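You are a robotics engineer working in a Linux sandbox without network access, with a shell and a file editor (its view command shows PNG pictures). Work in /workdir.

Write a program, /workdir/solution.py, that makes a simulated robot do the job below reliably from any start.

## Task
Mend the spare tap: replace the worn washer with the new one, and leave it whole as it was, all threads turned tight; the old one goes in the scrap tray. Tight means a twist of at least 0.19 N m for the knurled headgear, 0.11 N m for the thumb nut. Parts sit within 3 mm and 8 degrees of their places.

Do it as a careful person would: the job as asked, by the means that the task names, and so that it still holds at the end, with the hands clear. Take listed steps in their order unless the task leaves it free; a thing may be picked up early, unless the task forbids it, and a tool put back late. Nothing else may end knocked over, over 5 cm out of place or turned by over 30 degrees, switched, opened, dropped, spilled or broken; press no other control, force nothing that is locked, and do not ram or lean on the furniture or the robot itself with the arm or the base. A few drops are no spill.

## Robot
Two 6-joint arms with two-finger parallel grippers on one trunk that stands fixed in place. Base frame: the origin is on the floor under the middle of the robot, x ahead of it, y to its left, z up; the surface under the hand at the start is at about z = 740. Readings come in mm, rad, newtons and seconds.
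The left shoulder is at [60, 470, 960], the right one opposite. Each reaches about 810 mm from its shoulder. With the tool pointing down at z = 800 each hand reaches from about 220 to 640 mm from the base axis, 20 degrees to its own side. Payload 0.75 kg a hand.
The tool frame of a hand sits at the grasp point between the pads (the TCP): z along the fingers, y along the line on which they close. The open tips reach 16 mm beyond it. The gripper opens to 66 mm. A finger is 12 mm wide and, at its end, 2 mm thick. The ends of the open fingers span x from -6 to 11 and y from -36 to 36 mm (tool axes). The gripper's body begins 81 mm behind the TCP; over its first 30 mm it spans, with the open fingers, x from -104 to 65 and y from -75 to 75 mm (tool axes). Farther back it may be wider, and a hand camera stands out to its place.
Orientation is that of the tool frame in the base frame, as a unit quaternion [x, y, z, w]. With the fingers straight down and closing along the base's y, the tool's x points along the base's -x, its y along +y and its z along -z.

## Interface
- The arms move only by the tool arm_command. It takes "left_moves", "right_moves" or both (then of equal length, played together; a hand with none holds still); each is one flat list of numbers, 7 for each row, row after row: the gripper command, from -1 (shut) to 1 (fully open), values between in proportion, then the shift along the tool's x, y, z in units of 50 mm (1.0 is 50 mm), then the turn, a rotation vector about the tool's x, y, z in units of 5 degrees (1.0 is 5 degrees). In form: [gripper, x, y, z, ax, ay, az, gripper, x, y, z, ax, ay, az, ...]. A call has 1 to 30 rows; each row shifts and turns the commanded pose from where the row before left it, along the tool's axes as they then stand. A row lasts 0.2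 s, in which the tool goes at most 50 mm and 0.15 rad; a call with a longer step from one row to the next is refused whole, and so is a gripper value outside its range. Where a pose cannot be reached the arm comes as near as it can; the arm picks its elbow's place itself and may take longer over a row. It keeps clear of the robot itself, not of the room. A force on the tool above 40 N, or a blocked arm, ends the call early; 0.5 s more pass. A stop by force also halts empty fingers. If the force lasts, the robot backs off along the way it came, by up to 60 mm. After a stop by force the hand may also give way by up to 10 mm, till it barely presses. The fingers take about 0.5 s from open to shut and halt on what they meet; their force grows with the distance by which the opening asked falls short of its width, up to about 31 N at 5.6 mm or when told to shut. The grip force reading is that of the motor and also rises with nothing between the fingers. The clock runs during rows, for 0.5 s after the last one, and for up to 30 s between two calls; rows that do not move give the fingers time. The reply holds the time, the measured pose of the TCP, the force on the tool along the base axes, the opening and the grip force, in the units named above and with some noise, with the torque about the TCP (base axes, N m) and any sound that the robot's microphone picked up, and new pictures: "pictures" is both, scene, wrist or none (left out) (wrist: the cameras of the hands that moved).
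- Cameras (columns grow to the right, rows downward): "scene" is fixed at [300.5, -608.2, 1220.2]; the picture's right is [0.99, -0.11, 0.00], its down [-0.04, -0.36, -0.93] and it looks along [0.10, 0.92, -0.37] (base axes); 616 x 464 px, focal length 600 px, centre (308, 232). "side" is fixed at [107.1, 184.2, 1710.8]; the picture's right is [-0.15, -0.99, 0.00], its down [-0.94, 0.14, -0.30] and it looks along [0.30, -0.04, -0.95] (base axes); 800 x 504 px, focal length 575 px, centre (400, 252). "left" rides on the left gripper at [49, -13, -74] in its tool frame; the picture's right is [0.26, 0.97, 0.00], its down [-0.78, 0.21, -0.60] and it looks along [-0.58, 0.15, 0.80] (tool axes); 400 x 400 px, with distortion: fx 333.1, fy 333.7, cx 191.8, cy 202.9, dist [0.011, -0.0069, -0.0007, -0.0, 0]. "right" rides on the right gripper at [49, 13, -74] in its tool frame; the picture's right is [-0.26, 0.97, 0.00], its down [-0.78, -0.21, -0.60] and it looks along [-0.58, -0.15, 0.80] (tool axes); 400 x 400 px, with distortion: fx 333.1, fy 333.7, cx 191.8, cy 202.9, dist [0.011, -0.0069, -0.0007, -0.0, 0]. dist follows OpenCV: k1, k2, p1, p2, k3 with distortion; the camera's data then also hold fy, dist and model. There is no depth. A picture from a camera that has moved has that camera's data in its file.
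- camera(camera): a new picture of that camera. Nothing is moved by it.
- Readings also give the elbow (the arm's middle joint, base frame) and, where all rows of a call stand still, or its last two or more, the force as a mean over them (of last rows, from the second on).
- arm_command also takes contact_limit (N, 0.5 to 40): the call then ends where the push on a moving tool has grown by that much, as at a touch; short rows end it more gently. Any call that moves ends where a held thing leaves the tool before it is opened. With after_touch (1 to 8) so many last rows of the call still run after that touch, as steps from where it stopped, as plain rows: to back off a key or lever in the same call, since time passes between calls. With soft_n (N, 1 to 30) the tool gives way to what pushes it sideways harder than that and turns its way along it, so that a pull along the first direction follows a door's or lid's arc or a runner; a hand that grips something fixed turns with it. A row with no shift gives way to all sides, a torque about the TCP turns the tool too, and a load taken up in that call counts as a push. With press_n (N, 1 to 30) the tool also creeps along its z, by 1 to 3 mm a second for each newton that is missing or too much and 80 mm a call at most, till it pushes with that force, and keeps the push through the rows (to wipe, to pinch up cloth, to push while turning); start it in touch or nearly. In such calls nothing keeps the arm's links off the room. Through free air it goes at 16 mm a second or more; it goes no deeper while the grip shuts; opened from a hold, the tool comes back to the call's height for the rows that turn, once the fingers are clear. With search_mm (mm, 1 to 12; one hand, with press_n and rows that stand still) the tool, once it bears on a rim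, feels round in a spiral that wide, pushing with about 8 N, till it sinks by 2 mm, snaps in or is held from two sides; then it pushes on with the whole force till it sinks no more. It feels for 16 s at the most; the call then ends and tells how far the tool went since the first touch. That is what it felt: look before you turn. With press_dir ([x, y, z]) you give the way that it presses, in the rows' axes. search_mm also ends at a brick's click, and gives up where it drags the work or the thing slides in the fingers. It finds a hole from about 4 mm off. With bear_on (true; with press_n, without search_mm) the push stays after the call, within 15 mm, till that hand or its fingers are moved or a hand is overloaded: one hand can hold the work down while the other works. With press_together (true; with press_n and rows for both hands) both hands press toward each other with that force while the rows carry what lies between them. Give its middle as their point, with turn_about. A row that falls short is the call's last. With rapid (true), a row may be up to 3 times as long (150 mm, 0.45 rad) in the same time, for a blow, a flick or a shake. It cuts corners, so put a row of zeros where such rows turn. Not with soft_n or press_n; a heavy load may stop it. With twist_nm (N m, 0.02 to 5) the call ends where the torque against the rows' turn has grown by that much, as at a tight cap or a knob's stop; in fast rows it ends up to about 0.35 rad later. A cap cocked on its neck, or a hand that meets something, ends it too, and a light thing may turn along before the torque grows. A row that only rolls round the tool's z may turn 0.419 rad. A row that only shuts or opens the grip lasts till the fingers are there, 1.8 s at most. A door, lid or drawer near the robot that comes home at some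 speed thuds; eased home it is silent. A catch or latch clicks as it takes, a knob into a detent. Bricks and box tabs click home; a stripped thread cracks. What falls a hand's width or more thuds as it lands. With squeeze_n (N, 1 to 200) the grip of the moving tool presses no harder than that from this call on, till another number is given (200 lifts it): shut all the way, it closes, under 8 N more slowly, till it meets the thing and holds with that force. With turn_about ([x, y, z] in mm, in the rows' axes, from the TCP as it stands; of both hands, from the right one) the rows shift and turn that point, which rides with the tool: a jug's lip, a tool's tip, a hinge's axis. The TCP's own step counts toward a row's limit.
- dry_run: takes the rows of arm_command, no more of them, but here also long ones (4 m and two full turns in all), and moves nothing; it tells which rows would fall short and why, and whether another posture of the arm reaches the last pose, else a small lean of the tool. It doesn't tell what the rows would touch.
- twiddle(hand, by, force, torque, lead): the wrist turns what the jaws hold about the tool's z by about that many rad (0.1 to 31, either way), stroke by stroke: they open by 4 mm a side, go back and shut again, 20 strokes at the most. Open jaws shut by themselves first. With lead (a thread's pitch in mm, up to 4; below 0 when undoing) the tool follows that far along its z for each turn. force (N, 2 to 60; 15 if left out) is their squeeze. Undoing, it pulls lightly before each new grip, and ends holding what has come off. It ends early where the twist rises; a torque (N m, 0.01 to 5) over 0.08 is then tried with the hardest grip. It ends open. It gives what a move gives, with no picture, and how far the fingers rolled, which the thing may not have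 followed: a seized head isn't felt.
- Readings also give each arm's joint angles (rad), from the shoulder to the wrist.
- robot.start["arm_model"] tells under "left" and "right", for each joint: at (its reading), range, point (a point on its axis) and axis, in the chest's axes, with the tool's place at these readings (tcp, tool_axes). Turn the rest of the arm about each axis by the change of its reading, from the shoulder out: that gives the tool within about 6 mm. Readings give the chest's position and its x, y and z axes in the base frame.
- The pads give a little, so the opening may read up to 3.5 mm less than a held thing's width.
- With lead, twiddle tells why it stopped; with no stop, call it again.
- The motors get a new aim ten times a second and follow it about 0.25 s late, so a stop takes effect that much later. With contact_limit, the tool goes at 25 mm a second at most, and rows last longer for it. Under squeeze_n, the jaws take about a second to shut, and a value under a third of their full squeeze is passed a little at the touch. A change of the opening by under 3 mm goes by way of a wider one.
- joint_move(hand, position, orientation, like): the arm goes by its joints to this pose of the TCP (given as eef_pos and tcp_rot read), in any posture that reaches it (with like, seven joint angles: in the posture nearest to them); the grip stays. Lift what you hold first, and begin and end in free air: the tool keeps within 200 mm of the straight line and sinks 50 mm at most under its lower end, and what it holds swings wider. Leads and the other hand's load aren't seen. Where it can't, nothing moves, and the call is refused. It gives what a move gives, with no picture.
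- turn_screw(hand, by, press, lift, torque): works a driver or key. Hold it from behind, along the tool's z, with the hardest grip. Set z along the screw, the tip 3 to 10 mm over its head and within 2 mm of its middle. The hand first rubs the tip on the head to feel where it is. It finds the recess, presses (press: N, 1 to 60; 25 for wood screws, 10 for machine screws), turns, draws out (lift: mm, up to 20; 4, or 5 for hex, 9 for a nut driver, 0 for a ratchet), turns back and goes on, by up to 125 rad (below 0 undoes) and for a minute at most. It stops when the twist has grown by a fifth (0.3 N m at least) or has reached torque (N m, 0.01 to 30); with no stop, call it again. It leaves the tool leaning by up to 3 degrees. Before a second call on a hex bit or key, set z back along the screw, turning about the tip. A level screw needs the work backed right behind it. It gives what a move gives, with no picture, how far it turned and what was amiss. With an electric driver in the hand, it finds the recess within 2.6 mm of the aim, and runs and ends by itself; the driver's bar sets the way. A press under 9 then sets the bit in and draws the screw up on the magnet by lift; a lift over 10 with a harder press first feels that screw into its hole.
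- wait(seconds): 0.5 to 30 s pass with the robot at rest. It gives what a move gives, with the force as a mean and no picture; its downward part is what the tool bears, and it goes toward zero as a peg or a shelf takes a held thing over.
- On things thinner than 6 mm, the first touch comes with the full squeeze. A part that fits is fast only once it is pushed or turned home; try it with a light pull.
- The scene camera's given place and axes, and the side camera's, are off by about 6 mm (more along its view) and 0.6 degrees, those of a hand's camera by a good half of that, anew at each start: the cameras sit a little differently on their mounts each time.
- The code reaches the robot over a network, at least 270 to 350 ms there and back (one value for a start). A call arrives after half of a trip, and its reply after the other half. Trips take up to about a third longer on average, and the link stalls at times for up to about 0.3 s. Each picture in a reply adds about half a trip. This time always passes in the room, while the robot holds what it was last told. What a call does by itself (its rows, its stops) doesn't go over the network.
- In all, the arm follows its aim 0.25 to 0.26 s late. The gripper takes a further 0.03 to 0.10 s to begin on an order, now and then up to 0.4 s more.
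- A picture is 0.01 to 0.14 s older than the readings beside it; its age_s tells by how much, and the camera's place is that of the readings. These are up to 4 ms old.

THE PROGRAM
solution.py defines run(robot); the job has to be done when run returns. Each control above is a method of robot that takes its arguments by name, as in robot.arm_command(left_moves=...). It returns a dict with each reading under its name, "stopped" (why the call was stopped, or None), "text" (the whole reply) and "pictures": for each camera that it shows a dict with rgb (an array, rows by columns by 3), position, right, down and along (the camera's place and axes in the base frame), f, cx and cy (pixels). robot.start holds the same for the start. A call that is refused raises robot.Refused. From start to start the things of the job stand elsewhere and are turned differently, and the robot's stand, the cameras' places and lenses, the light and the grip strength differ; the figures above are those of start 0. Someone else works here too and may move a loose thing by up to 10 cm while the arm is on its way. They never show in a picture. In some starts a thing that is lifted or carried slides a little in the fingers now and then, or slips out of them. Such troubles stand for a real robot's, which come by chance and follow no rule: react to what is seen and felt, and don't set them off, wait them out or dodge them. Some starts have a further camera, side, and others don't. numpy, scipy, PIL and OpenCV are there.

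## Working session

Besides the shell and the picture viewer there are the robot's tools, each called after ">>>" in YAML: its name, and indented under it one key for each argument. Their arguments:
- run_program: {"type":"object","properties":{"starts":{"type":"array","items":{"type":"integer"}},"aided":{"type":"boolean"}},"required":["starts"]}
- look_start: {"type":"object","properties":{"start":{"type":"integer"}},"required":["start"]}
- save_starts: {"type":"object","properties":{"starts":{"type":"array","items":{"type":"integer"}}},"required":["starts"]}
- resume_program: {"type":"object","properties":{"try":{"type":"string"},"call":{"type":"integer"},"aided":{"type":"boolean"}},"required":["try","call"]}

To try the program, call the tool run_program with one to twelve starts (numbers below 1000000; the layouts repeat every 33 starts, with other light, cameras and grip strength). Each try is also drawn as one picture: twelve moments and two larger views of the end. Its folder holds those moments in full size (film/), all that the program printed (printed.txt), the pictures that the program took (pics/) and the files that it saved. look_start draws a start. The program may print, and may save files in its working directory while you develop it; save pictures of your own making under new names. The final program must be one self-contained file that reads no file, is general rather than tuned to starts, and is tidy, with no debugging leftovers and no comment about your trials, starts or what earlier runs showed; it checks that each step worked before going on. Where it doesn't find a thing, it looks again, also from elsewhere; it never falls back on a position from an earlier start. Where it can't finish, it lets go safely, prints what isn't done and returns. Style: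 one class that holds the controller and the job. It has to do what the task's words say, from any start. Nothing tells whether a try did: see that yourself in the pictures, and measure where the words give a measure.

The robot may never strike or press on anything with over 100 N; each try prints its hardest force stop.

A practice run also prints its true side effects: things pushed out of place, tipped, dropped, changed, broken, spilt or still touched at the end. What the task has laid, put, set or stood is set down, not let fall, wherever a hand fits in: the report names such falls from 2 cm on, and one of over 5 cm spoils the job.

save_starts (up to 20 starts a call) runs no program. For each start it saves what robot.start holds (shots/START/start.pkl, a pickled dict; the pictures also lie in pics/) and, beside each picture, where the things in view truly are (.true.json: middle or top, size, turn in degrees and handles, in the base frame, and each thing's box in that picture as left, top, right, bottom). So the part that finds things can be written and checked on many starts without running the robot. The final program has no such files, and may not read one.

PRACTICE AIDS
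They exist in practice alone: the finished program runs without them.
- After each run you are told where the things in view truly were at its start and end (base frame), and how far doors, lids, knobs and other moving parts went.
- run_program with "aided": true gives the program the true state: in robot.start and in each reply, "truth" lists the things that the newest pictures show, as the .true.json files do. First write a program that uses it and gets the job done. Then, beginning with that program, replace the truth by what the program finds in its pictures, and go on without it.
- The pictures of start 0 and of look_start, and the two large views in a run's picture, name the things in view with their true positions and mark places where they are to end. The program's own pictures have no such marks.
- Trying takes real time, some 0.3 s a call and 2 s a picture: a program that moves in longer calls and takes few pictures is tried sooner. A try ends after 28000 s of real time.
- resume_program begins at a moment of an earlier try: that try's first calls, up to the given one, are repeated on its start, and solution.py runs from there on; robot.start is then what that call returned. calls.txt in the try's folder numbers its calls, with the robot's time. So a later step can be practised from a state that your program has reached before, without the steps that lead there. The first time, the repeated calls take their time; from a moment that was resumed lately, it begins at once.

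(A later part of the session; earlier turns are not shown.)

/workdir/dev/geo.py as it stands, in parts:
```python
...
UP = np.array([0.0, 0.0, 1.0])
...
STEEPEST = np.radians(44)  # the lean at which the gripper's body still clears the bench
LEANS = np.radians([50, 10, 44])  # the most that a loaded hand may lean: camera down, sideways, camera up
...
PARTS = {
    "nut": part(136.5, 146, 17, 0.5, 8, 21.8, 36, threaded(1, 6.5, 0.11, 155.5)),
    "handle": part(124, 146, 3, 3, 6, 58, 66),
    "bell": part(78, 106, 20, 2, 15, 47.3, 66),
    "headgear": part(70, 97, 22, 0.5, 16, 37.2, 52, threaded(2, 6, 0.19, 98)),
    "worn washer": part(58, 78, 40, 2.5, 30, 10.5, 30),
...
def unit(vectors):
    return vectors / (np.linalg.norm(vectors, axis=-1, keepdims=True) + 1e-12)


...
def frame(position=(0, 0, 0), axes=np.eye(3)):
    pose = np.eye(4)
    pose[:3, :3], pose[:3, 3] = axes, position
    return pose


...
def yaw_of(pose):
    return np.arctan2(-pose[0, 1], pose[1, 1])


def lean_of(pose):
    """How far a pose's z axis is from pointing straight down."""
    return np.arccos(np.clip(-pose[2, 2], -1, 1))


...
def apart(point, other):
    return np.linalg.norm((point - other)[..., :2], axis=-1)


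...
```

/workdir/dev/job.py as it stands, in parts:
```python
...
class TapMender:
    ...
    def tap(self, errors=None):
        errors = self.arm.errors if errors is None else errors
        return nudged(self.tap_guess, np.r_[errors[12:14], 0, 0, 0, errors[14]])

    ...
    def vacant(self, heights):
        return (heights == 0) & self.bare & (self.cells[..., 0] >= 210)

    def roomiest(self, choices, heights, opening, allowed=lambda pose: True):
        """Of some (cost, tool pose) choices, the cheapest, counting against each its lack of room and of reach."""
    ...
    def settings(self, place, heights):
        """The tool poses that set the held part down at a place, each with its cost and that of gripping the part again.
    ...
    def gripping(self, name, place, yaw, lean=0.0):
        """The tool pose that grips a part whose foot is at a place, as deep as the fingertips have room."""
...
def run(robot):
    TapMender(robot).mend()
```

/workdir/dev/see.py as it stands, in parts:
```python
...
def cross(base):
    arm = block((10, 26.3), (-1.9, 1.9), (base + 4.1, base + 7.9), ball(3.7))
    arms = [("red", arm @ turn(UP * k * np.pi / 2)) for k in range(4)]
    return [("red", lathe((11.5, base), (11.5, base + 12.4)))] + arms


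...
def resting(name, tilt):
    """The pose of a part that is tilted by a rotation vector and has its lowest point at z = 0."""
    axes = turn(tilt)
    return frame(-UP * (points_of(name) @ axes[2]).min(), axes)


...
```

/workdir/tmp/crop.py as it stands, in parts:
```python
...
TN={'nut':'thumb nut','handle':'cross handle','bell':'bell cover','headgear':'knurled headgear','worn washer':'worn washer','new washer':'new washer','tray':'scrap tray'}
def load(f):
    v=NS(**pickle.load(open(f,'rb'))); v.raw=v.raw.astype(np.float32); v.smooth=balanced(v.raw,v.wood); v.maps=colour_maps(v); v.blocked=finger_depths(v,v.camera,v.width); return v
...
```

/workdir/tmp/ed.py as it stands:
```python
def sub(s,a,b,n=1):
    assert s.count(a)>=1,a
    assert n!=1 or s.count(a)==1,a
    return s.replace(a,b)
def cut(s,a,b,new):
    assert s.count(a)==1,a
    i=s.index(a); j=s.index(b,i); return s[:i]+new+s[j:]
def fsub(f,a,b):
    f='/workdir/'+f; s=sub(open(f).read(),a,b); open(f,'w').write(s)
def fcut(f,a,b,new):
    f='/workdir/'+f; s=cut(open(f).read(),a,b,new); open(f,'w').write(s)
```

View /workdir/runs/075_start138/film.png

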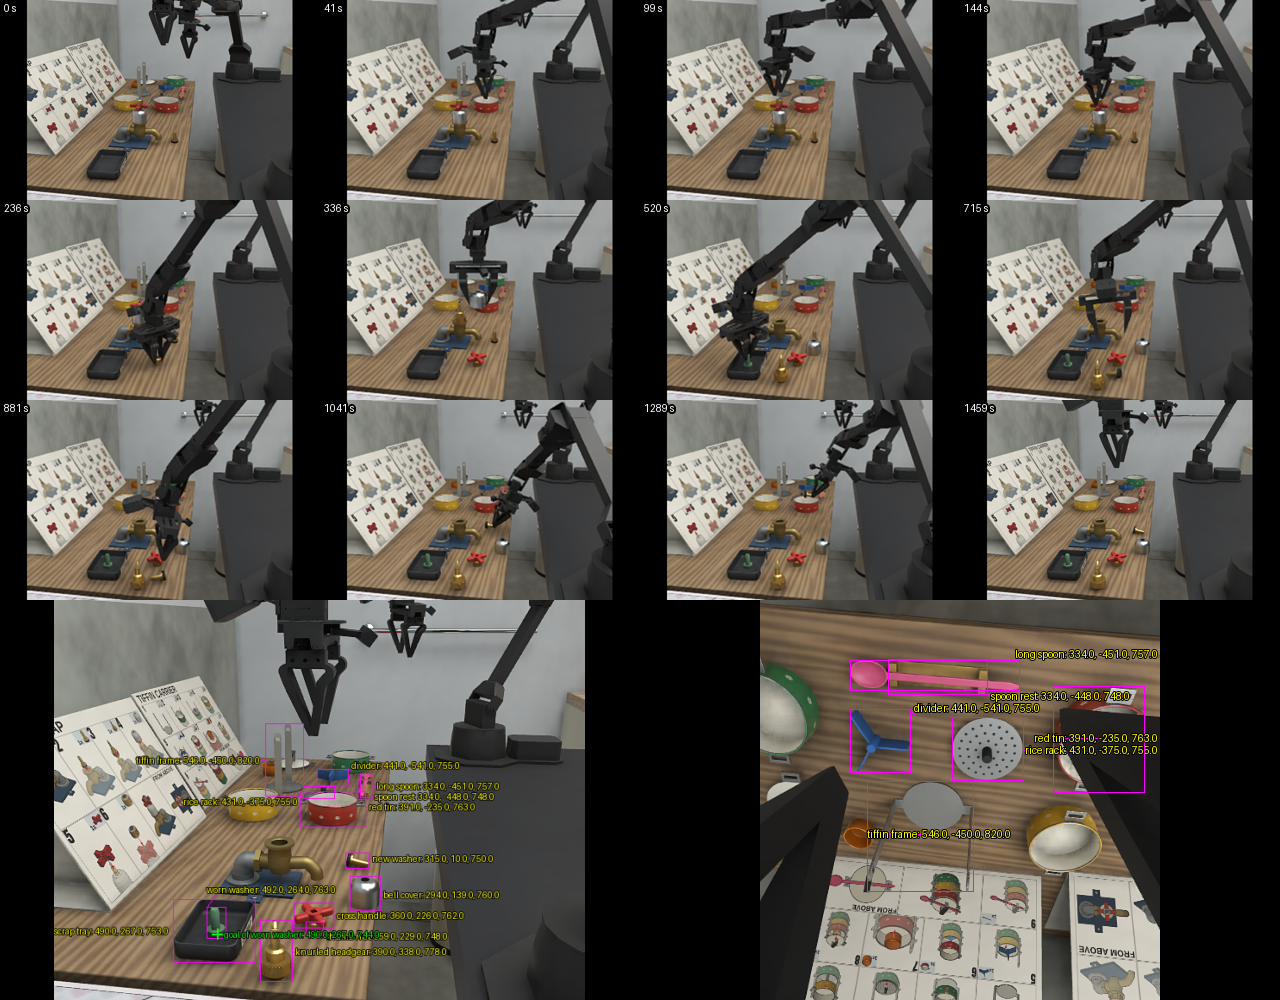

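```bash
cd /workdir; cat tmp/cams.py; cat tmp/pics.py; python tmp/cams.py 075_start138 | tail -90; cat dev/rec2.py
```

```text
import sys,glob,json,numpy as np
run=sys.argv[1]
calls=[l.split() for l in open(f'/workdir/runs/{run}/calls.txt') if l.strip()]
cams=[c for c in calls if c[3]=='camera']
fs=sorted(glob.glob(f'/workdir/runs/{run}/pics/*_left.json'),key=lambda f:int(f.split('/')[-1].split('_')[0]))
for i,f in enumerate(fs[1:],1):
    j=json.load(open(f)); c=cams[i-1] if i-1<len(cams) else ['?','?']
    print(i,f.split('/')[-1],c[0],c[1],np.round(j['position']),np.round(j['along'],2))
import sys,cv2,glob,numpy as np
cols=int(sys.argv[1]); k=float(sys.argv[2]); ims=[]
for a in sys.argv[3:]:
    run,ks=a.split(':'); fs=sorted(glob.glob(f'/workdir/runs/{run}/pics/*_left.png'),key=lambda f:int(f.split('/')[-1].split('_')[0]))
    for n in ks.split(','):
        im=cv2.imread(fs[int(n)]); im=cv2.resize(im,None,fx=k,fy=k,interpolation=cv2.INTER_AREA if k<1 else cv2.INTER_CUBIC)
        cv2.putText(im,f'{run[-3:]} #{n}',(3,14),0,0.5,(255,255,255),1); ims.append(im)
while len(ims)%cols: ims.append(ims[0]*0)
cv2.imwrite('/workdir/tmp/a.png',np.vstack([np.hstack(ims[i:i+cols]) for i in range(0,len(ims),cols)]))
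20 144_left.json 114 280.0 [ 334.  326. 1000.] [ 0.45 -0.4  -0.8 ]
21 157_left.json 125 304.8 [409. 159. 989.] [ 0.28 -0.52 -0.8 ]
22 172_left.json 138 336.0 [ 339.  250. 1005.] [ 0.22 -0.57 -0.79]
23 184_left.json 149 359.8 [408. 157. 989.] [ 0.28 -0.53 -0.8 ]
24 222_left.json 183 446.1 [259. 269. 988.] [ 0.57 -0.14 -0.81]
25 237_left.json 197 476.9 [406. 158. 940.] [ 0.28 -0.52 -0.81]
26 251_left.json 210 502.7 [354. 230. 984.] [ 0.62 -0.15 -0.77]
27 267_left.json 225 532.7 [406. 293. 989.] [ 0.62 -0.16 -0.77]
28 272_left.json 230 542.0 [264.  81. 917.] [ 0.57  0.04 -0.82]
29 277_left.json 234 548.5 [278.  78. 856.] [ 0.57  0.04 -0.82]
30 281_left.json 238 554.3 [279.  78. 857.] [ 0.57  0.04 -0.82]
31 289_left.json 246 569.2 [293. 137. 919.] [ 0.31 -0.5  -0.81]
32 294_left.json 251 577.3 [330. 156. 905.] [ 0.02 -0.48 -0.88]
33 300_left.json 256 588.8 [404. 261. 822.] [-0.29 -0.94 -0.16]
34 305_left.json 261 598.0 [375. 212. 788.] [-0.31 -0.94 -0.17]
35 309_left.json 265 603.8 [373. 213. 787.] [-0.3  -0.94 -0.17]
36 311_left.json 267 606.5 [386. 228. 803.] [-0.3  -0.94 -0.18]
37 312_left.json 268 607.1 [386. 228. 803.] [-0.3  -0.94 -0.18]
38 317_left.json 272 625.4 [206. 244. 988.] [ 0.57 -0.05 -0.82]
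39 337_left.json 291 665.7 [262. 325. 921.] [ 0.55 -0.19 -0.82]
40 343_left.json 296 678.1 [248. 283. 857.] [ 0.88  0.09 -0.47]
41 348_left.json 301 690.4 [269. 251. 893.] [ 0.62 -0.24 -0.75]
42 353_left.json 306 703.0 [249. 289. 856.] [ 0.88  0.07 -0.48]
43 361_left.json 313 721.6 [477. 196. 854.] [-0.91  0.19 -0.38]
44 367_left.json 319 737.3 [ 341.  200. 1139.] [ 0.1  -0.17 -0.98]
45 369_left.json 321 740.4 [ 402.  292. 1145.] [ 0.15 -0.14 -0.98]
46 371_left.json 323 744.1 [ 252.  132. 1140.] [ 0.06 -0.19 -0.98]
47 378_left.json 329 770.8 [358. 349. 904.] [-0.17 -0.43 -0.89]
48 384_left.json 335 790.4 [378. 330. 841.] [-0.19 -0.42 -0.89]
49 390_left.json 340 798.3 [378. 330. 841.] [-0.19 -0.43 -0.89]
50 392_left.json 342 801.4 [367. 336. 862.] [-0.19 -0.42 -0.88]
51 393_left.json 343 802.1 [367. 336. 862.] [-0.19 -0.42 -0.88]
52 395_left.json 345 805.1 [364. 336. 903.] [-0.17 -0.41 -0.89]
53 398_left.json 348 829.0 [418. 285. 986.] [-0.55 -0.29 -0.78]
54 415_left.json 364 867.8 [296. 358. 920.] [ 0.26 -0.55 -0.79]
55 420_left.json 369 878.2 [278. 279. 889.] [ 0.63  0.28 -0.72]
56 425_left.json 373 885.8 [304. 282. 825.] [ 0.63  0.3  -0.72]
57 428_left.json 376 889.8 [303. 283. 825.] [ 0.63  0.3  -0.72]
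58 430_left.json 378 892.6 [299. 282. 849.] [ 0.63  0.3  -0.72]
59 431_left.json 379 893.1 [299. 282. 849.] [ 0.63  0.3  -0.72]
60 434_left.json 382 910.4 [311. 398. 984.] [ 0.38 -0.46 -0.8 ]
61 449_left.json 396 945.6 [265. 277. 920.] [ 0.51  0.27 -0.82]
62 454_left.json 401 955.6 [306. 300. 906.] [ 0.34 -0.31 -0.89]
63 458_left.json 405 963.0 [308. 295. 841.] [ 0.34 -0.32 -0.89]
64 461_left.json 408 966.9 [308. 296. 840.] [ 0.34 -0.31 -0.89]
65 463_left.json 410 969.6 [309. 292. 864.] [ 0.34 -0.31 -0.89]
66 464_left.json 411 970.2 [309. 292. 864.] [ 0.34 -0.31 -0.89]
67 468_left.json 414 989.1 [463. 101. 981.] [-0.59 -0.2  -0.78]
68 483_left.json 429 1017.0 [396.  65. 922.] [-0.15 -0.6  -0.79]
69 488_left.json 434 1026.7 [333.  19. 912.] [-0.15 -0.18 -0.97]
70 492_left.json 438 1034.0 [350.  23. 845.] [-0.14 -0.18 -0.97]
71 495_left.json 441 1037.9 [349.  23. 844.] [-0.16 -0.18 -0.97]
72 497_left.json 443 1040.6 [339.  24. 861.] [-0.16 -0.17 -0.97]
73 498_left.json 444 1041.3 [339.  24. 861.] [-0.16 -0.17 -0.97]
74 502_left.json 447 1057.8 [498. 118. 985.] [-0.58 -0.25 -0.78]
75 518_left.json 463 1092.1 [357.  73. 910.] [ 0.54 -0.47 -0.7 ]
76 524_left.json 468 1103.0 [271. -22. 858.] [ 0.83  0.29 -0.49]
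77 529_left.json 473 1112.1 [312. -16. 804.] [ 0.82  0.29 -0.49]
78 533_left.json 477 1118.1 [312. -15. 805.] [ 0.82  0.29 -0.49]
79 535_left.json 479 1120.8 [301. -18. 823.] [ 0.83  0.28 -0.49]
80 536_left.json 480 1121.4 [301. -18. 823.] [ 0.83  0.28 -0.49]
81 539_left.json 483 1135.6 [279.  66. 988.] [ 0.53  0.19 -0.82]
82 555_left.json 498 1166.2 [331.  80. 920.] [ 0.44 -0.39 -0.81]
83 560_left.json 503 1177.0 [330.  50. 908.] [-0.14 -0.18 -0.97]
84 566_left.json 509 1188.0 [344.  54. 846.] [-0.14 -0.18 -0.97]
85 569_left.json 512 1192.0 [344.  54. 844.] [-0.15 -0.17 -0.97]
86 571_left.json 514 1194.7 [337.  54. 864.] [-0.15 -0.16 -0.98]
87 572_left.json 515 1195.3 [337.  54. 864.] [-0.15 -0.16 -0.98]
88 575_left.json 518 1213.0 [467.  91. 987.] [-0.59 -0.21 -0.78]
89 590_left.json 532 1242.5 [327.  55. 907.] [ 0.5  -0.51 -0.7 ]
90 595_left.json 537 1252.7 [308. -16. 900.] [ 0.56  0.08 -0.82]
91 602_left.json 544 1266.9 [342.   3. 909.] [-0.17 -0.16 -0.97]
92 607_left.json 549 1276.2 [358.   4. 842.] [-0.17 -0.16 -0.97]
93 611_left.json 553 1282.1 [358.   5. 843.] [-0.17 -0.15 -0.97]
94 613_left.json 555 1284.8 [347.   4. 864.] [-0.18 -0.15 -0.97]
95 614_left.json 556 1285.5 [347.   4. 864.] [-0.18 -0.15 -0.97]
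96 619_left.json 560 1307.4 [193. 341. 987.] [ 0.39 -0.47 -0.79]
97 633_left.json 574 1336.7 [340. 362. 918.] [-0.2  -0.59 -0.79]
98 639_left.json 580 1354.0 [388. 164. 854.] [-0.42  0.78 -0.46]
99 644_left.json 584 1361.5 [377. 206. 806.] [-0.44  0.77 -0.46]
100 647_left.json 587 1365.5 [376. 207. 805.] [-0.44  0.77 -0.45]
101 649_left.json 589 1368.2 [380. 197. 827.] [-0.44  0.77 -0.45]
102 650_left.json 590 1368.8 [380. 197. 827.] [-0.44  0.77 -0.45]
103 653_left.json 593 1387.4 [324.  38. 984.] [ 0.52  0.23 -0.82]
104 667_left.json 607 1416.3 [418.  99. 908.] [ 0.04 -0.73 -0.68]
105 672_left.json 612 1425.8 [398.  24. 910.] [-0.3  -0.21 -0.93]
106 678_left.json 617 1434.9 [403.  25. 842.] [-0.3  -0.2  -0.93]
107 680_left.json 619 1437.2 [403.  24. 841.] [-0.3  -0.21 -0.93]
108 682_left.json 621 1439.9 [395.  25. 863.] [-0.31 -0.2  -0.93]
109 683_left.json 622 1440.6 [395.  24. 863.] [-0.31 -0.2  -0.93]
from dbg2 import *
def run(robot):
    e=Dev(robot,'/workdir/runs/071_start130/state_191.pkl'); e.take_in(robot.start); name='headgear'
    count=[0]; rec=e.recover
    def limited(n):
        count[0]+=1
        if count[0]>4: raise RuntimeError('enough')
        rec(n)
    e.recover=limited
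    try:
        e.persist(e.take_off,name); print('OK')
    except (Setback,RuntimeError) as t: print('FAILED',t)
    except Exception: e.say(traceback.format_exc()); print(traceback.format_exc()[-500:])
    print('calls',e.n,'looks',e.k)
```

```bash
cd /workdir; python tmp/pics.py 6 0.75 075_start138:28,29,30,31,32,33,34,35,36,38,39,40,41,42,43,47,48,49,50,53,54,55,56,57,58,60,61,62,63,64; cp tmp/a.png tmp/b.png; python tmp/pics.py 6 0.75 075_start138:65,67,68,69,70,71,72,74,75,76,77,78,79,81,82,83,84,85,86,88,89,90,91,92,93,94,96,97,98,99; sed -n 225,262p runs/075_start138/calls.txt | cut -c1-200; ls runs/075_start138
```

```text
225 532.7 s camera
226 535.2 s arm_command
227 535.6 s dry_run
228 539.7 s arm_command
229 541.7 s arm_command
230 542.0 s camera
231 543.8 s arm_command
232 546.1 s arm_command
233 548.1 s arm_command
234 548.5 s camera
235 550.6 s arm_command
236 552.5 s arm_command
237 554.0 s arm_command
238 554.3 s camera
239 556.7 s arm_command
240 559.2 s arm_command
241 561.6 s arm_command
242 563.1 s arm_command
243 563.5 s dry_run
244 567.0 s arm_command
245 568.8 s arm_command
246 569.2 s camera
247 570.2 s dry_run
248 572.1 s arm_command
249 574.9 s arm_command
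250 577.0 s arm_command
251 577.3 s camera
252 578.3 s dry_run
253 580.3 s arm_command
254 586.2 s arm_command
255 588.5 s arm_command
256 588.8 s camera
257 590.8 s arm_command
258 592.9 s arm_command
259 594.7 s arm_command
260 597.6 s arm_command
261 598.0 s camera
262 600.1 s arm_command
calls.txt
film
film.png
pics
printed.txt
solution.py
```

View /workdir/tmp/b.png

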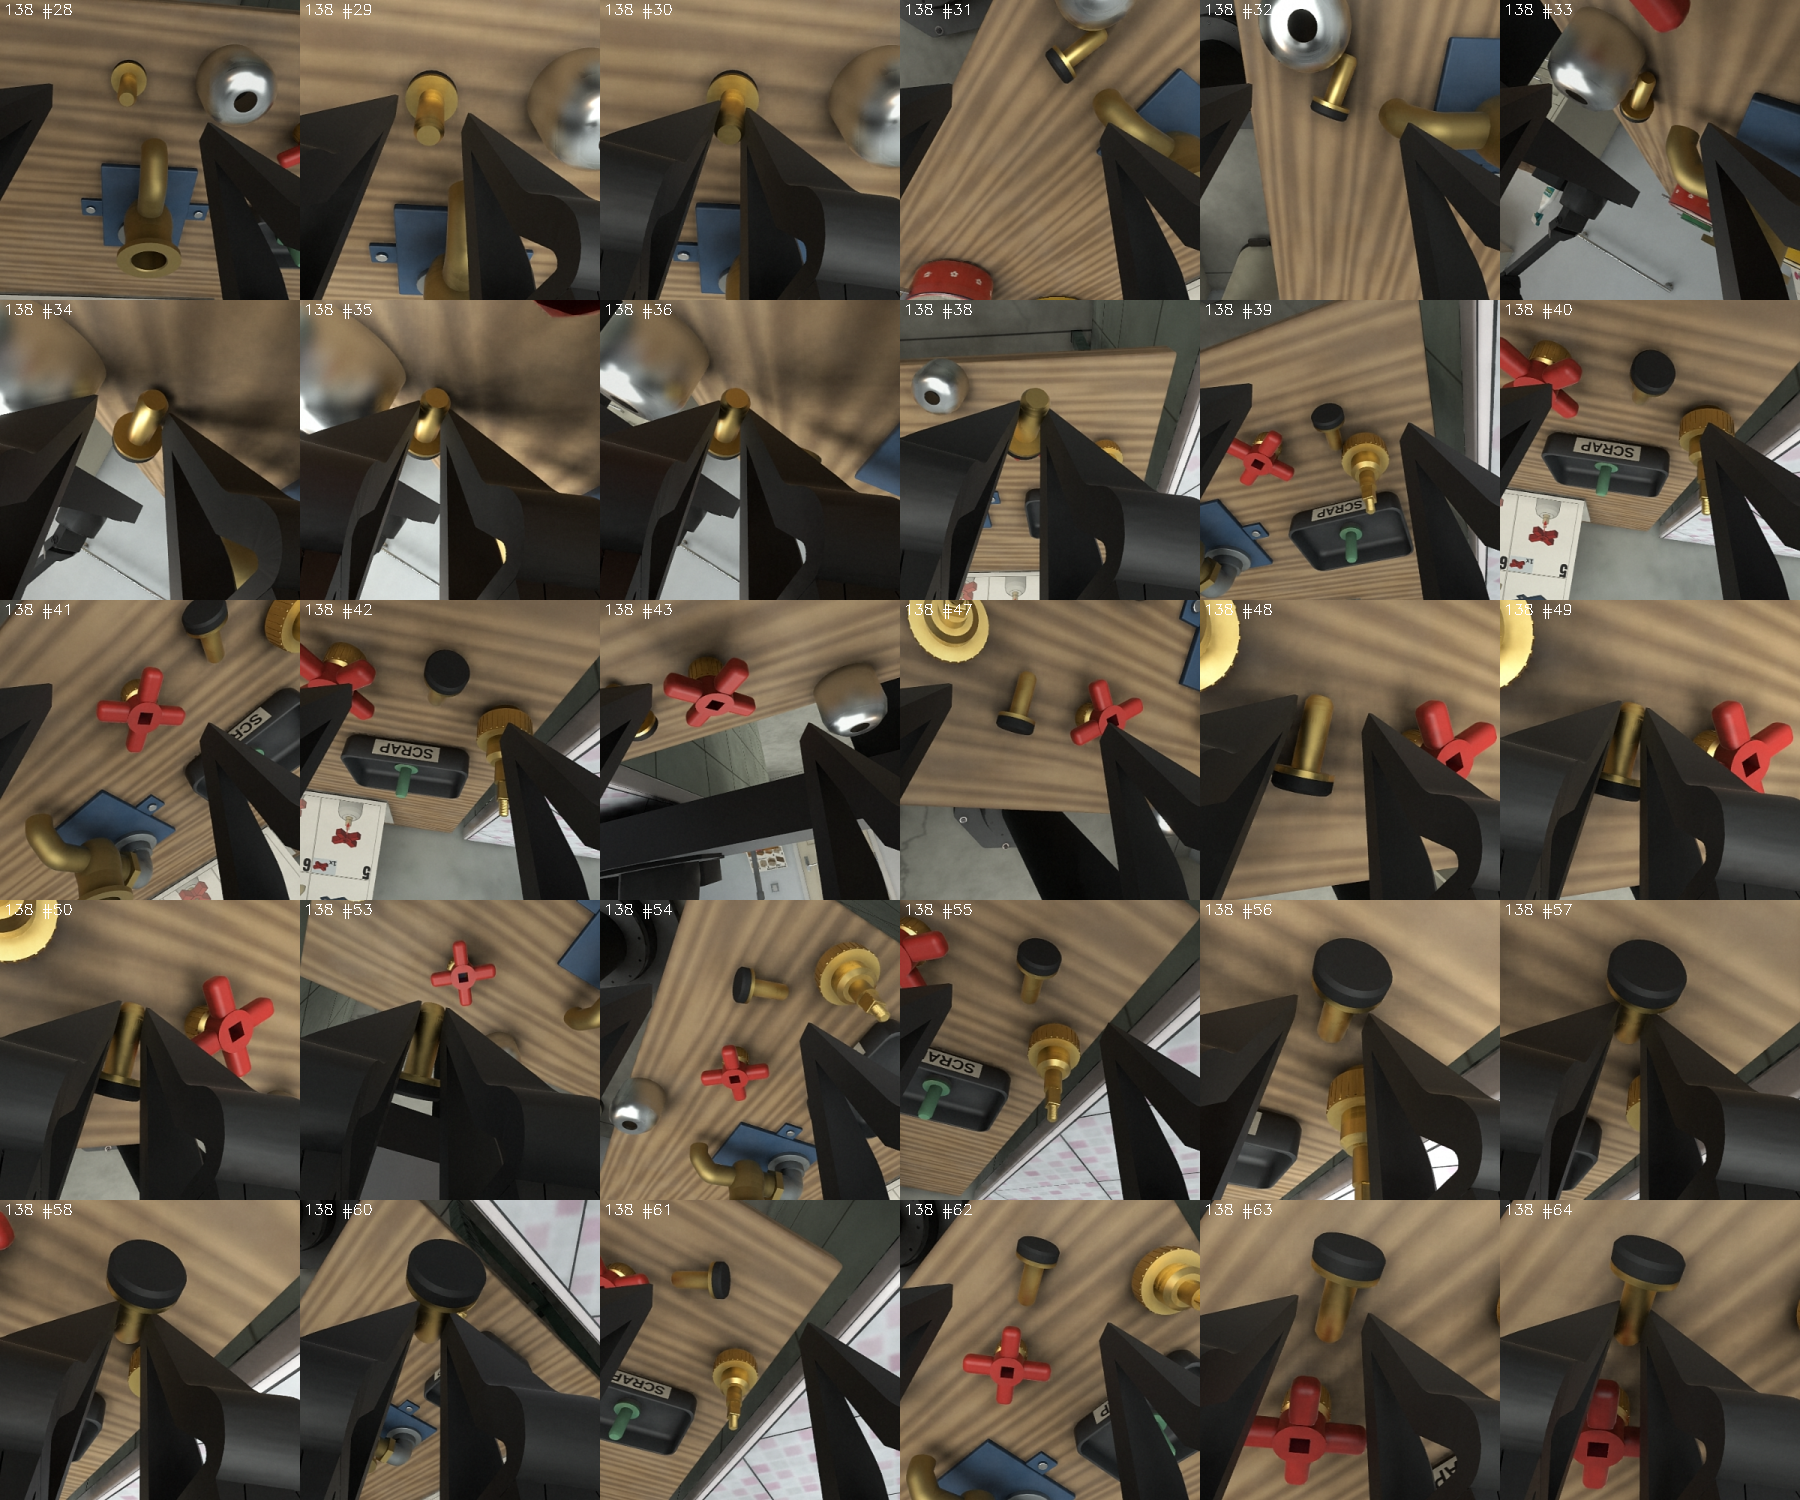

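View /workdir/tmp/a.png

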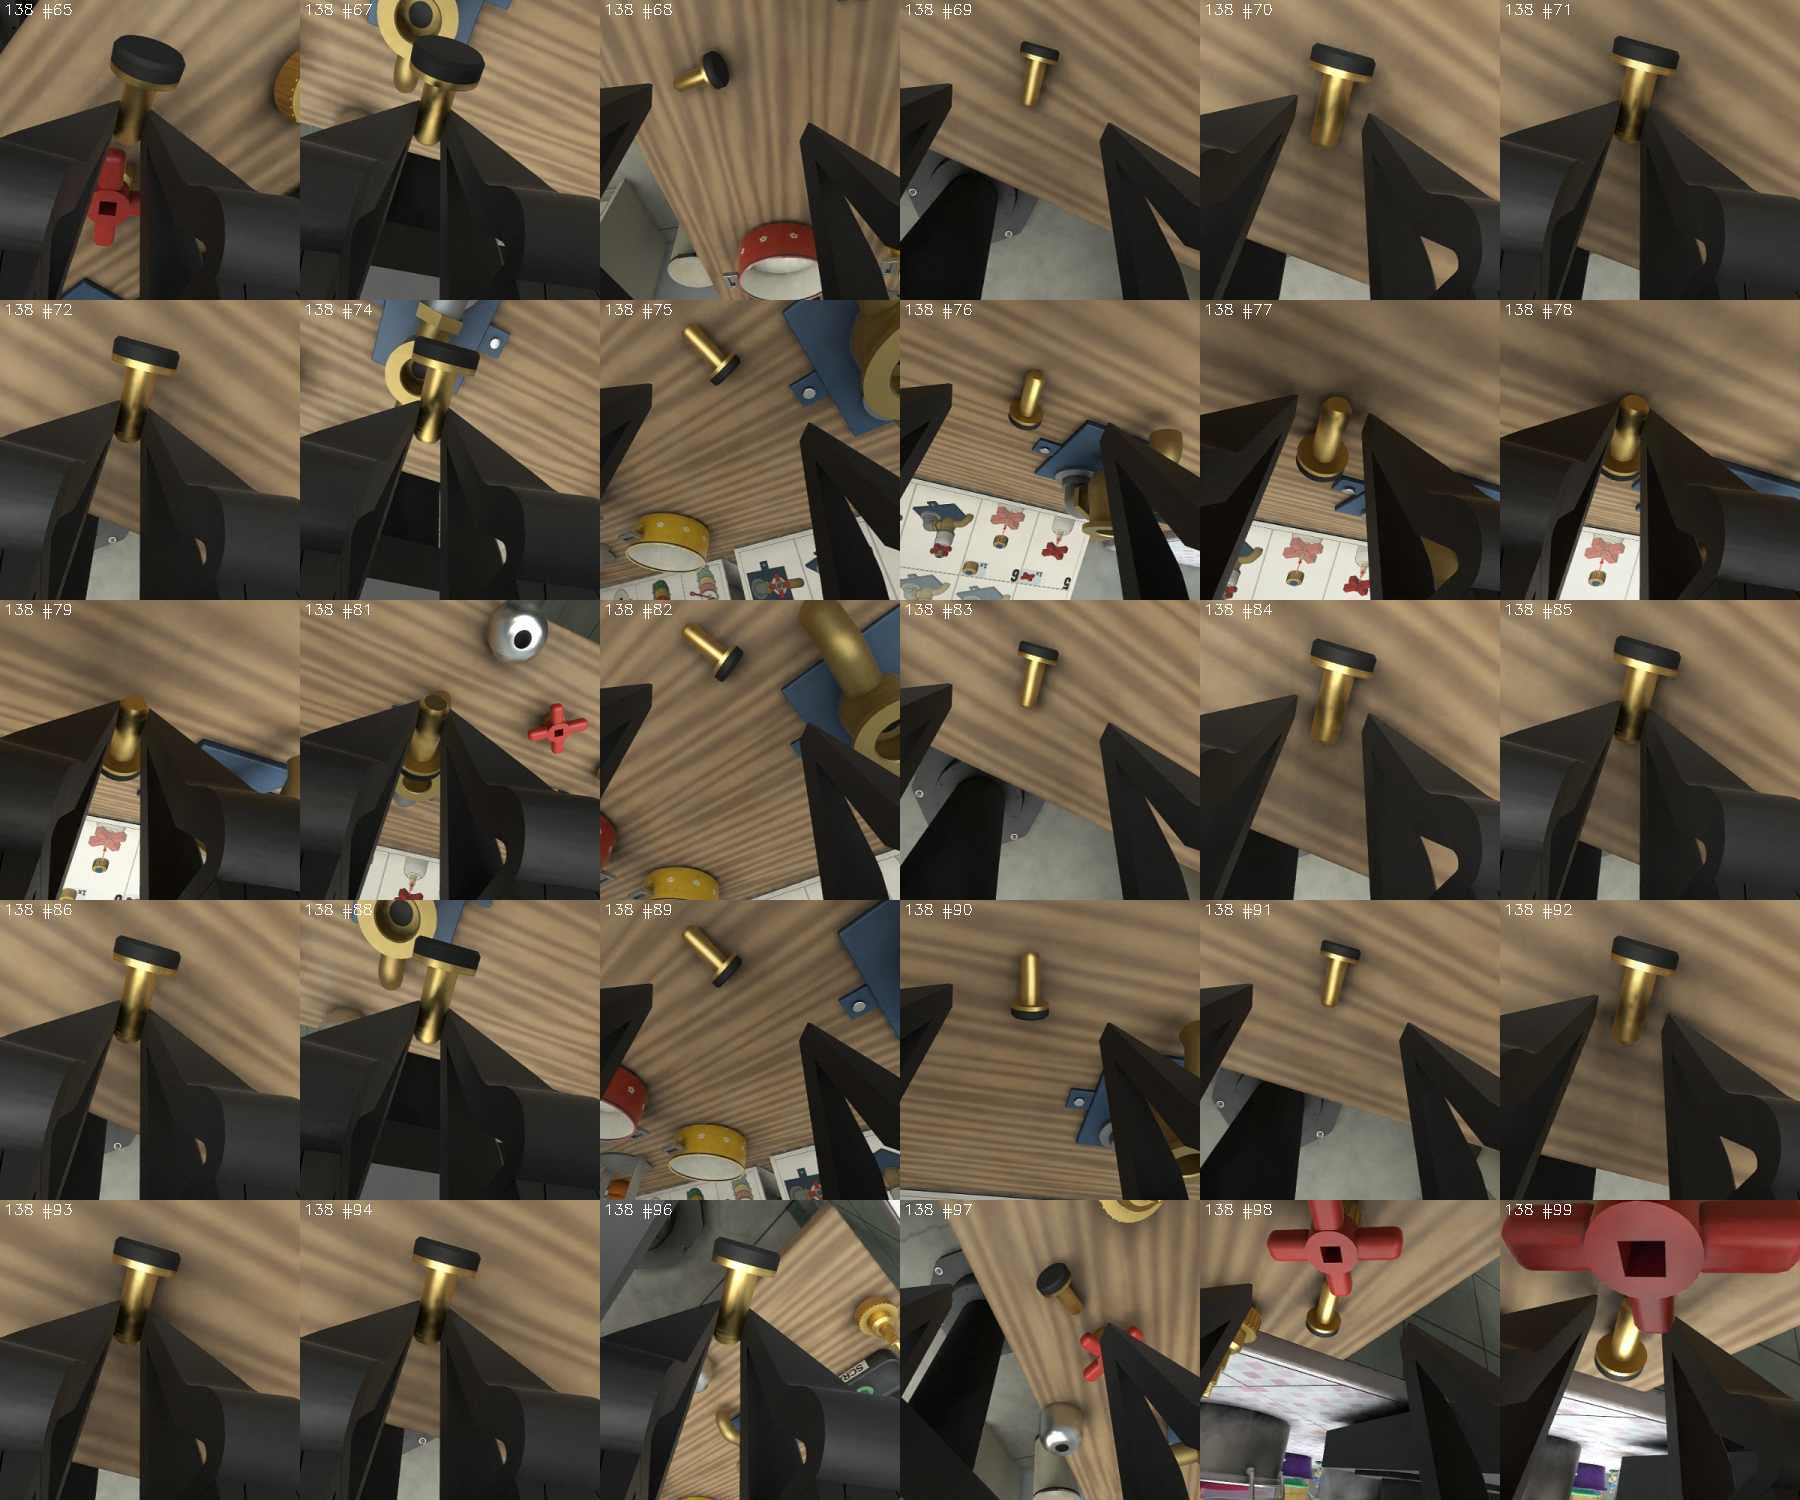

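```bash
cd /workdir; awk '$1>=239{printf "%s%s ", substr($4,1,1), ($4=="camera"? "("$1")":"")} END{print ""}' runs/075_start138/calls.txt | sed 's/a //g'; sed -n 268,292p runs/075_start138/calls.txt | awk '{printf "%s:%s ",$1,$2} END{print ""}'; cat tmp/mc.py; ls runs/056_start6/state_*
```

```text
d c(246) d c(251) d c(256) c(261) c(265) c(267) c(268) c(272) d c(291) d c(296) d c(301) d c(306) d d c(313) c(319) c(321) c(323) d c(329) c(335) c(340) c(342) c(343) c(345) c(348) d c(364) d c(369) c(373) c(376) c(378) c(379) c(382) d c(396) d c(401) c(405) c(408) c(410) c(411) c(414) d d c(429) d c(434) c(438) c(441) c(443) c(444) c(447) d d c(463) d c(468) c(473) c(477) c(479) c(480) c(483) d c(498) d c(503) c(509) c(512) c(514) c(515) c(518) d d c(532) d c(537) d d c(544) c(549) c(553) c(555) c(556) c(560) d c(574) d c(580) c(584) c(587) c(589) c(590) c(593) d d c(607) d c(612) c(617) c(619) c(621) c(622) 
268:607.1 269:610.5 270:622.2 271:625.0 272:625.4 273:631.3 274:633.6 275:635.8 276:637.7 277:639.6 278:641.4 279:643.3 280:645.4 281:647.4 282:649.3 283:651.2 284:652.6 285:654.7 286:656.1 287:656.6 288:658.4 289:663.5 290:665.4 291:665.7 292:666.7 
import sys,pickle,time
sys.path.insert(0,sys.argv[1])
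from job import *
from scipy.spatial import ConvexHull
s=TapMender.__new__(TapMender); s.__dict__.update(pickle.load(open('/workdir/runs/071_start130/state_191.pkl','rb')))
s.call=lambda *a,**k:{'text':''}
hulls=[ConvexHull(carry(s.tap(),p),qhull_options='QJ').equations for _,p in s.tap_shape()[2:]]
room=lambda P:min((P@h[:,:3].T+h[:,3]).max(1).min() for h in hulls)
def ev(name,pose):
    s.places[name]=pose; s.tried_grasps=[]; t=time.time(); g=s.best_grasp(name); t=time.time()-t
    H=hand_points(PARTS[name].opening); back=-g[:3,2] if hasattr(s,'slanted_grasps') else UP
    r=min(room(carry(frame(back*d)@g,H)) for d in range(0,70,5))
    if name not in keep: del s.places[name]
    else: s.places[name]=keep[name]
    return g,r,t
keep=dict(s.places)
p=upright(np.r_[s.tap()[:2,3]+[-23,-42],745],np.radians(14))@resting('headgear',[0,1.88,0])
g,r,t=ev('headgear',p); print('130:',(g[:3,3]-s.tap()[:3,3]).round(),g[:3,2].round(2),g[:3,1].round(2),'room',round(r,1),'t',round(t,1))
rng=np.random.default_rng(0)
for name in ('headgear','nut','new washer','bell'):
    R=[]
    while len(R)<12:
        c=carry(s.tap(),np.r_[rng.uniform(-50,70),rng.uniform(-65,65),0]); rest=upright(UP*s.ground(c),rng.uniform(0,6.28))@resting(name,[0,TIPPED[name][0],0])
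        p=frame(np.r_[(c-carry(rest,points_of(name).mean(0)))[:2],0])@rest
        if not 0<room(carry(p,points_of(name)))<15: continue
        try: R.append(ev(name,p)[1])
        except Setback: R.append(-99)
    print(name,np.round(R).astype(int))
runs/056_start6/state_127.pkl
runs/056_start6/state_154.pkl
runs/056_start6/state_201.pkl
runs/056_start6/state_226.pkl
runs/056_start6/state_255.pkl
runs/056_start6/state_99.pkl
```

```bash
cd /workdir/tmp; sed -i "s/s.call=lambda \*a,\*\*k:{'text':''}/s.call=nocall/; s/^def load(f):/def nocall(*a,**k): return {'text':''}\ndef load(f):/" sim.py; time timeout 200 python sim.py /workdir/dev "new washer" 7
```

```text
real	3m20.011s
user	0m0.346s
sys	0m0.045s
```

```bash
cd /workdir/tmp; pkill -f sim.py; sed -i "s/    with mp.Pool() as P: R=P.map(cycle,jobs,1)/    R=[]/; s/    for r in R: print(r\[0\],f'{r\[2\]:.0f}s',' | '.join(r\[1\]))/    for j in jobs[int(sys.argv[4])::2]: r=cycle(j); R.append(r); print(r[0],f'{r[2]:.0f}s',' | '.join(r[1]),flush=True)/" sim.py; (timeout 50 python sim.py /workdir/dev "new washer" 6 0 > s0.txt 2>&1 &  timeout 50 python sim.py /workdir/dev "new washer" 6 1 > s1.txt 2>&1; wait); cat s0.txt s1.txt
```

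```text
4 44s [441  15] az-18 lean9 inhand112 tilt90 | [600 320] az-136 lean0 inhand103 tilt90 | [620 335] az-164 lean26 inhand77 tilt90 | [590 220] az80 lean44 inhand59 tilt15
9 2s nograsp
4 44s [613 198] az152 lean18 inhand86 tilt90 | [625 315] az-165 lean26 inhand77 tilt90 | [625 335] az-163 lean26 inhand77 tilt90 | [590 225] az80 lean44 inhand59 tilt15
```

```bash
cd /workdir/tmp; cat > e92.py <<'EOF'
from ed import *
fsub('dev/geo.py','''def raised(pose, height):''','''def excess_lean(tool):
    """How much further than it may the hand would lean if the part stood upright; tool is in the part's frame."""
    lean = lean_of(tool)
    return lean - np.interp(tool[2, 0] / (np.sin(lean) + 1e-9), (-1, 0, 1), LEANS)


def can_stand(name, tool):
    """Whether a part can be let go of so nearly upright that it rocks on to its foot."""
    return excess_lean(tool) < (0.4 if name == "headgear" else 0.5)


def raised(pose, height):''')
fsub('dev/job.py','''        lean = lean_of(tool)
        steepest = np.interp(tool[2, 0] / (np.sin(lean) + 1e-9), (-1, 0, 1), LEANS)
        if lean > steepest:
            tilt = lean - steepest if lean < steepest + 0.4 else max(lean - steepest, np.pi / 2)
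            tool = resting(self.held, np.cross(UP, tool[:3, 2]) * tilt / np.sin(lean)) @ tool
''','''        tilt = excess_lean(tool) if can_stand(self.held, tool) else max(excess_lean(tool), np.pi / 2)
        if tilt > 0:
            tool = resting(self.held, unit(np.cross(UP, tool[:3, 2])) * tilt) @ tool
''')
fsub('dev/job.py','''                yield cost + 100 * (STEEPEST - lean), self.gripping(name, place, yaw_of(pose) + angle, sign * lean)
''','''                grasp = self.gripping(name, place, yaw_of(pose) + angle, sign * lean)
                yield cost + 100 * (STEEPEST - lean) + 40 * (not can_stand(name, np.linalg.inv(pose) @ grasp)), grasp
''')
fsub('dev/job.py','''        """A bare piece of bench near the tap, with room to grip the held part again, and the tool's yaw to stand it there."""
        heights = self.heights(name)
''','''        """A bare piece of bench near the tap, with room to grip the held part again, and the tool's yaw to stand it there.
        For a part that was picked up fallen the hand needs much room, so the whole bench is tried."""
        heights = self.heights(name)
        count, spacing = (40, 40) if lean_of(self.in_hand) > 0.7 else (20, 25)
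''')
fsub('dev/job.py','len(options) < 20 and','len(options) < count and')
fsub('dev/job.py','''            with suppress(Setback):
                cost, pose = self.roomiest(self.settings(place, heights), heights, PARTS[name].opening)
                options.append((costs[cell] + cost, pose, place))
            costs[apart(self.cells, place) < 25] = np.inf
''','''            if any(option[0] < costs[cell] for option in options):
                break
            with suppress(Setback):
                cost, pose = self.roomiest(self.settings(place, heights), heights, PARTS[name].opening)
                options.append((costs[cell] + cost, pose, place))
            costs[apart(self.cells, place) < spacing] = np.inf
''')
fsub('dev/job.py','for attempt in range(14):','for attempt in range(20):')
EOF
python e92.py; cat > prof.py <<'EOF'
import sys; sys.argv=['x','/workdir/dev']
from sim import *
import cProfile,pstats
s=load('/workdir/runs/056_start6/state_255.pkl'); print(s.tap()[:3,3],{k:(v[:3,3].round(),np.degrees(yaw_of(v)).round()) for k,v in s.places.items()}); s.mounted=[]
name='new washer'; s.places.pop(name,None); H=s.heights(name)
im=np.dstack([H.clip(0,150)*1.7,s.vacant(H)*120,H*0]).astype(np.uint8); cv2.imwrite('a.png',cv2.resize(im.transpose(1,0,2)[::-1,::-1],None,fx=5,fy=5,interpolation=0))
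cProfile.run("print(cycle((s,name,fall(name,s.tap()[:3,3]+[-100,0,0],1.0))))",'p.out'); pstats.Stats('p.out').sort_stats('cumtime').print_stats(14)
EOF
timeout 80 python prof.py 2>&1 | cut -c1-400
```

```text
[442.13496807 105.71441822 739.99999995] {'tray': (array([495., 270., 740.]), np.float64(3.0))}
(3, ['[334  93] az57 lean0 inhand103 tilt90', '[390  10] az-174 lean0 inhand103 tilt90', '[620 335] az-149 lean26 inhand77 tilt27'], 17.18838119506836)
Wed Dec 23 21:03:35 2026    p.out

         15686261 function calls (15684636 primitive calls) in 17.199 seconds

   Ordered by: cumulative time
   List reduced from 294 to 14 due to restriction <14>

   ncalls  tottime  percall  cumtime  percall filename:lineno(function)
        1    0.000    0.000   17.199   17.199 {built-in method builtins.exec}
        1    0.000    0.000   17.199   17.199 <string>:1(<module>)
        1    0.000    0.000   17.198   17.198 /workdir/tmp/sim.py:21(cycle)
        3    0.005    0.002   16.729    5.576 /workdir/dev/job.py:563(free_place)
   457/41    0.055    0.000   16.709    0.408 /workdir/dev/job.py:522(roomiest)
      302    0.020    0.000   16.015    0.053 /workdir/dev/job.py:547(settings)
     1957    0.030    0.000   15.357    0.008 /workdir/dev/job.py:94(joints_for)
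     1957    0.300    0.000   15.219    0.008 /workdir/dev/job.py:58(inverse)
    43935    2.350    0.000    9.027    0.000 /workdir/dev/job.py:46(forward)
    44248    0.213    0.000    4.217    0.000 /workdir/dev/geo.py:88(gap)
    44277    0.880    0.000    3.399    0.000 /workdir/dev/geo.py:70(turn_of)
   272728    0.175    0.000    2.002    0.000 /workdir/dev/geo.py:66(turn)
   272728    1.750    0.000    1.750    0.000 {Rodrigues}
```

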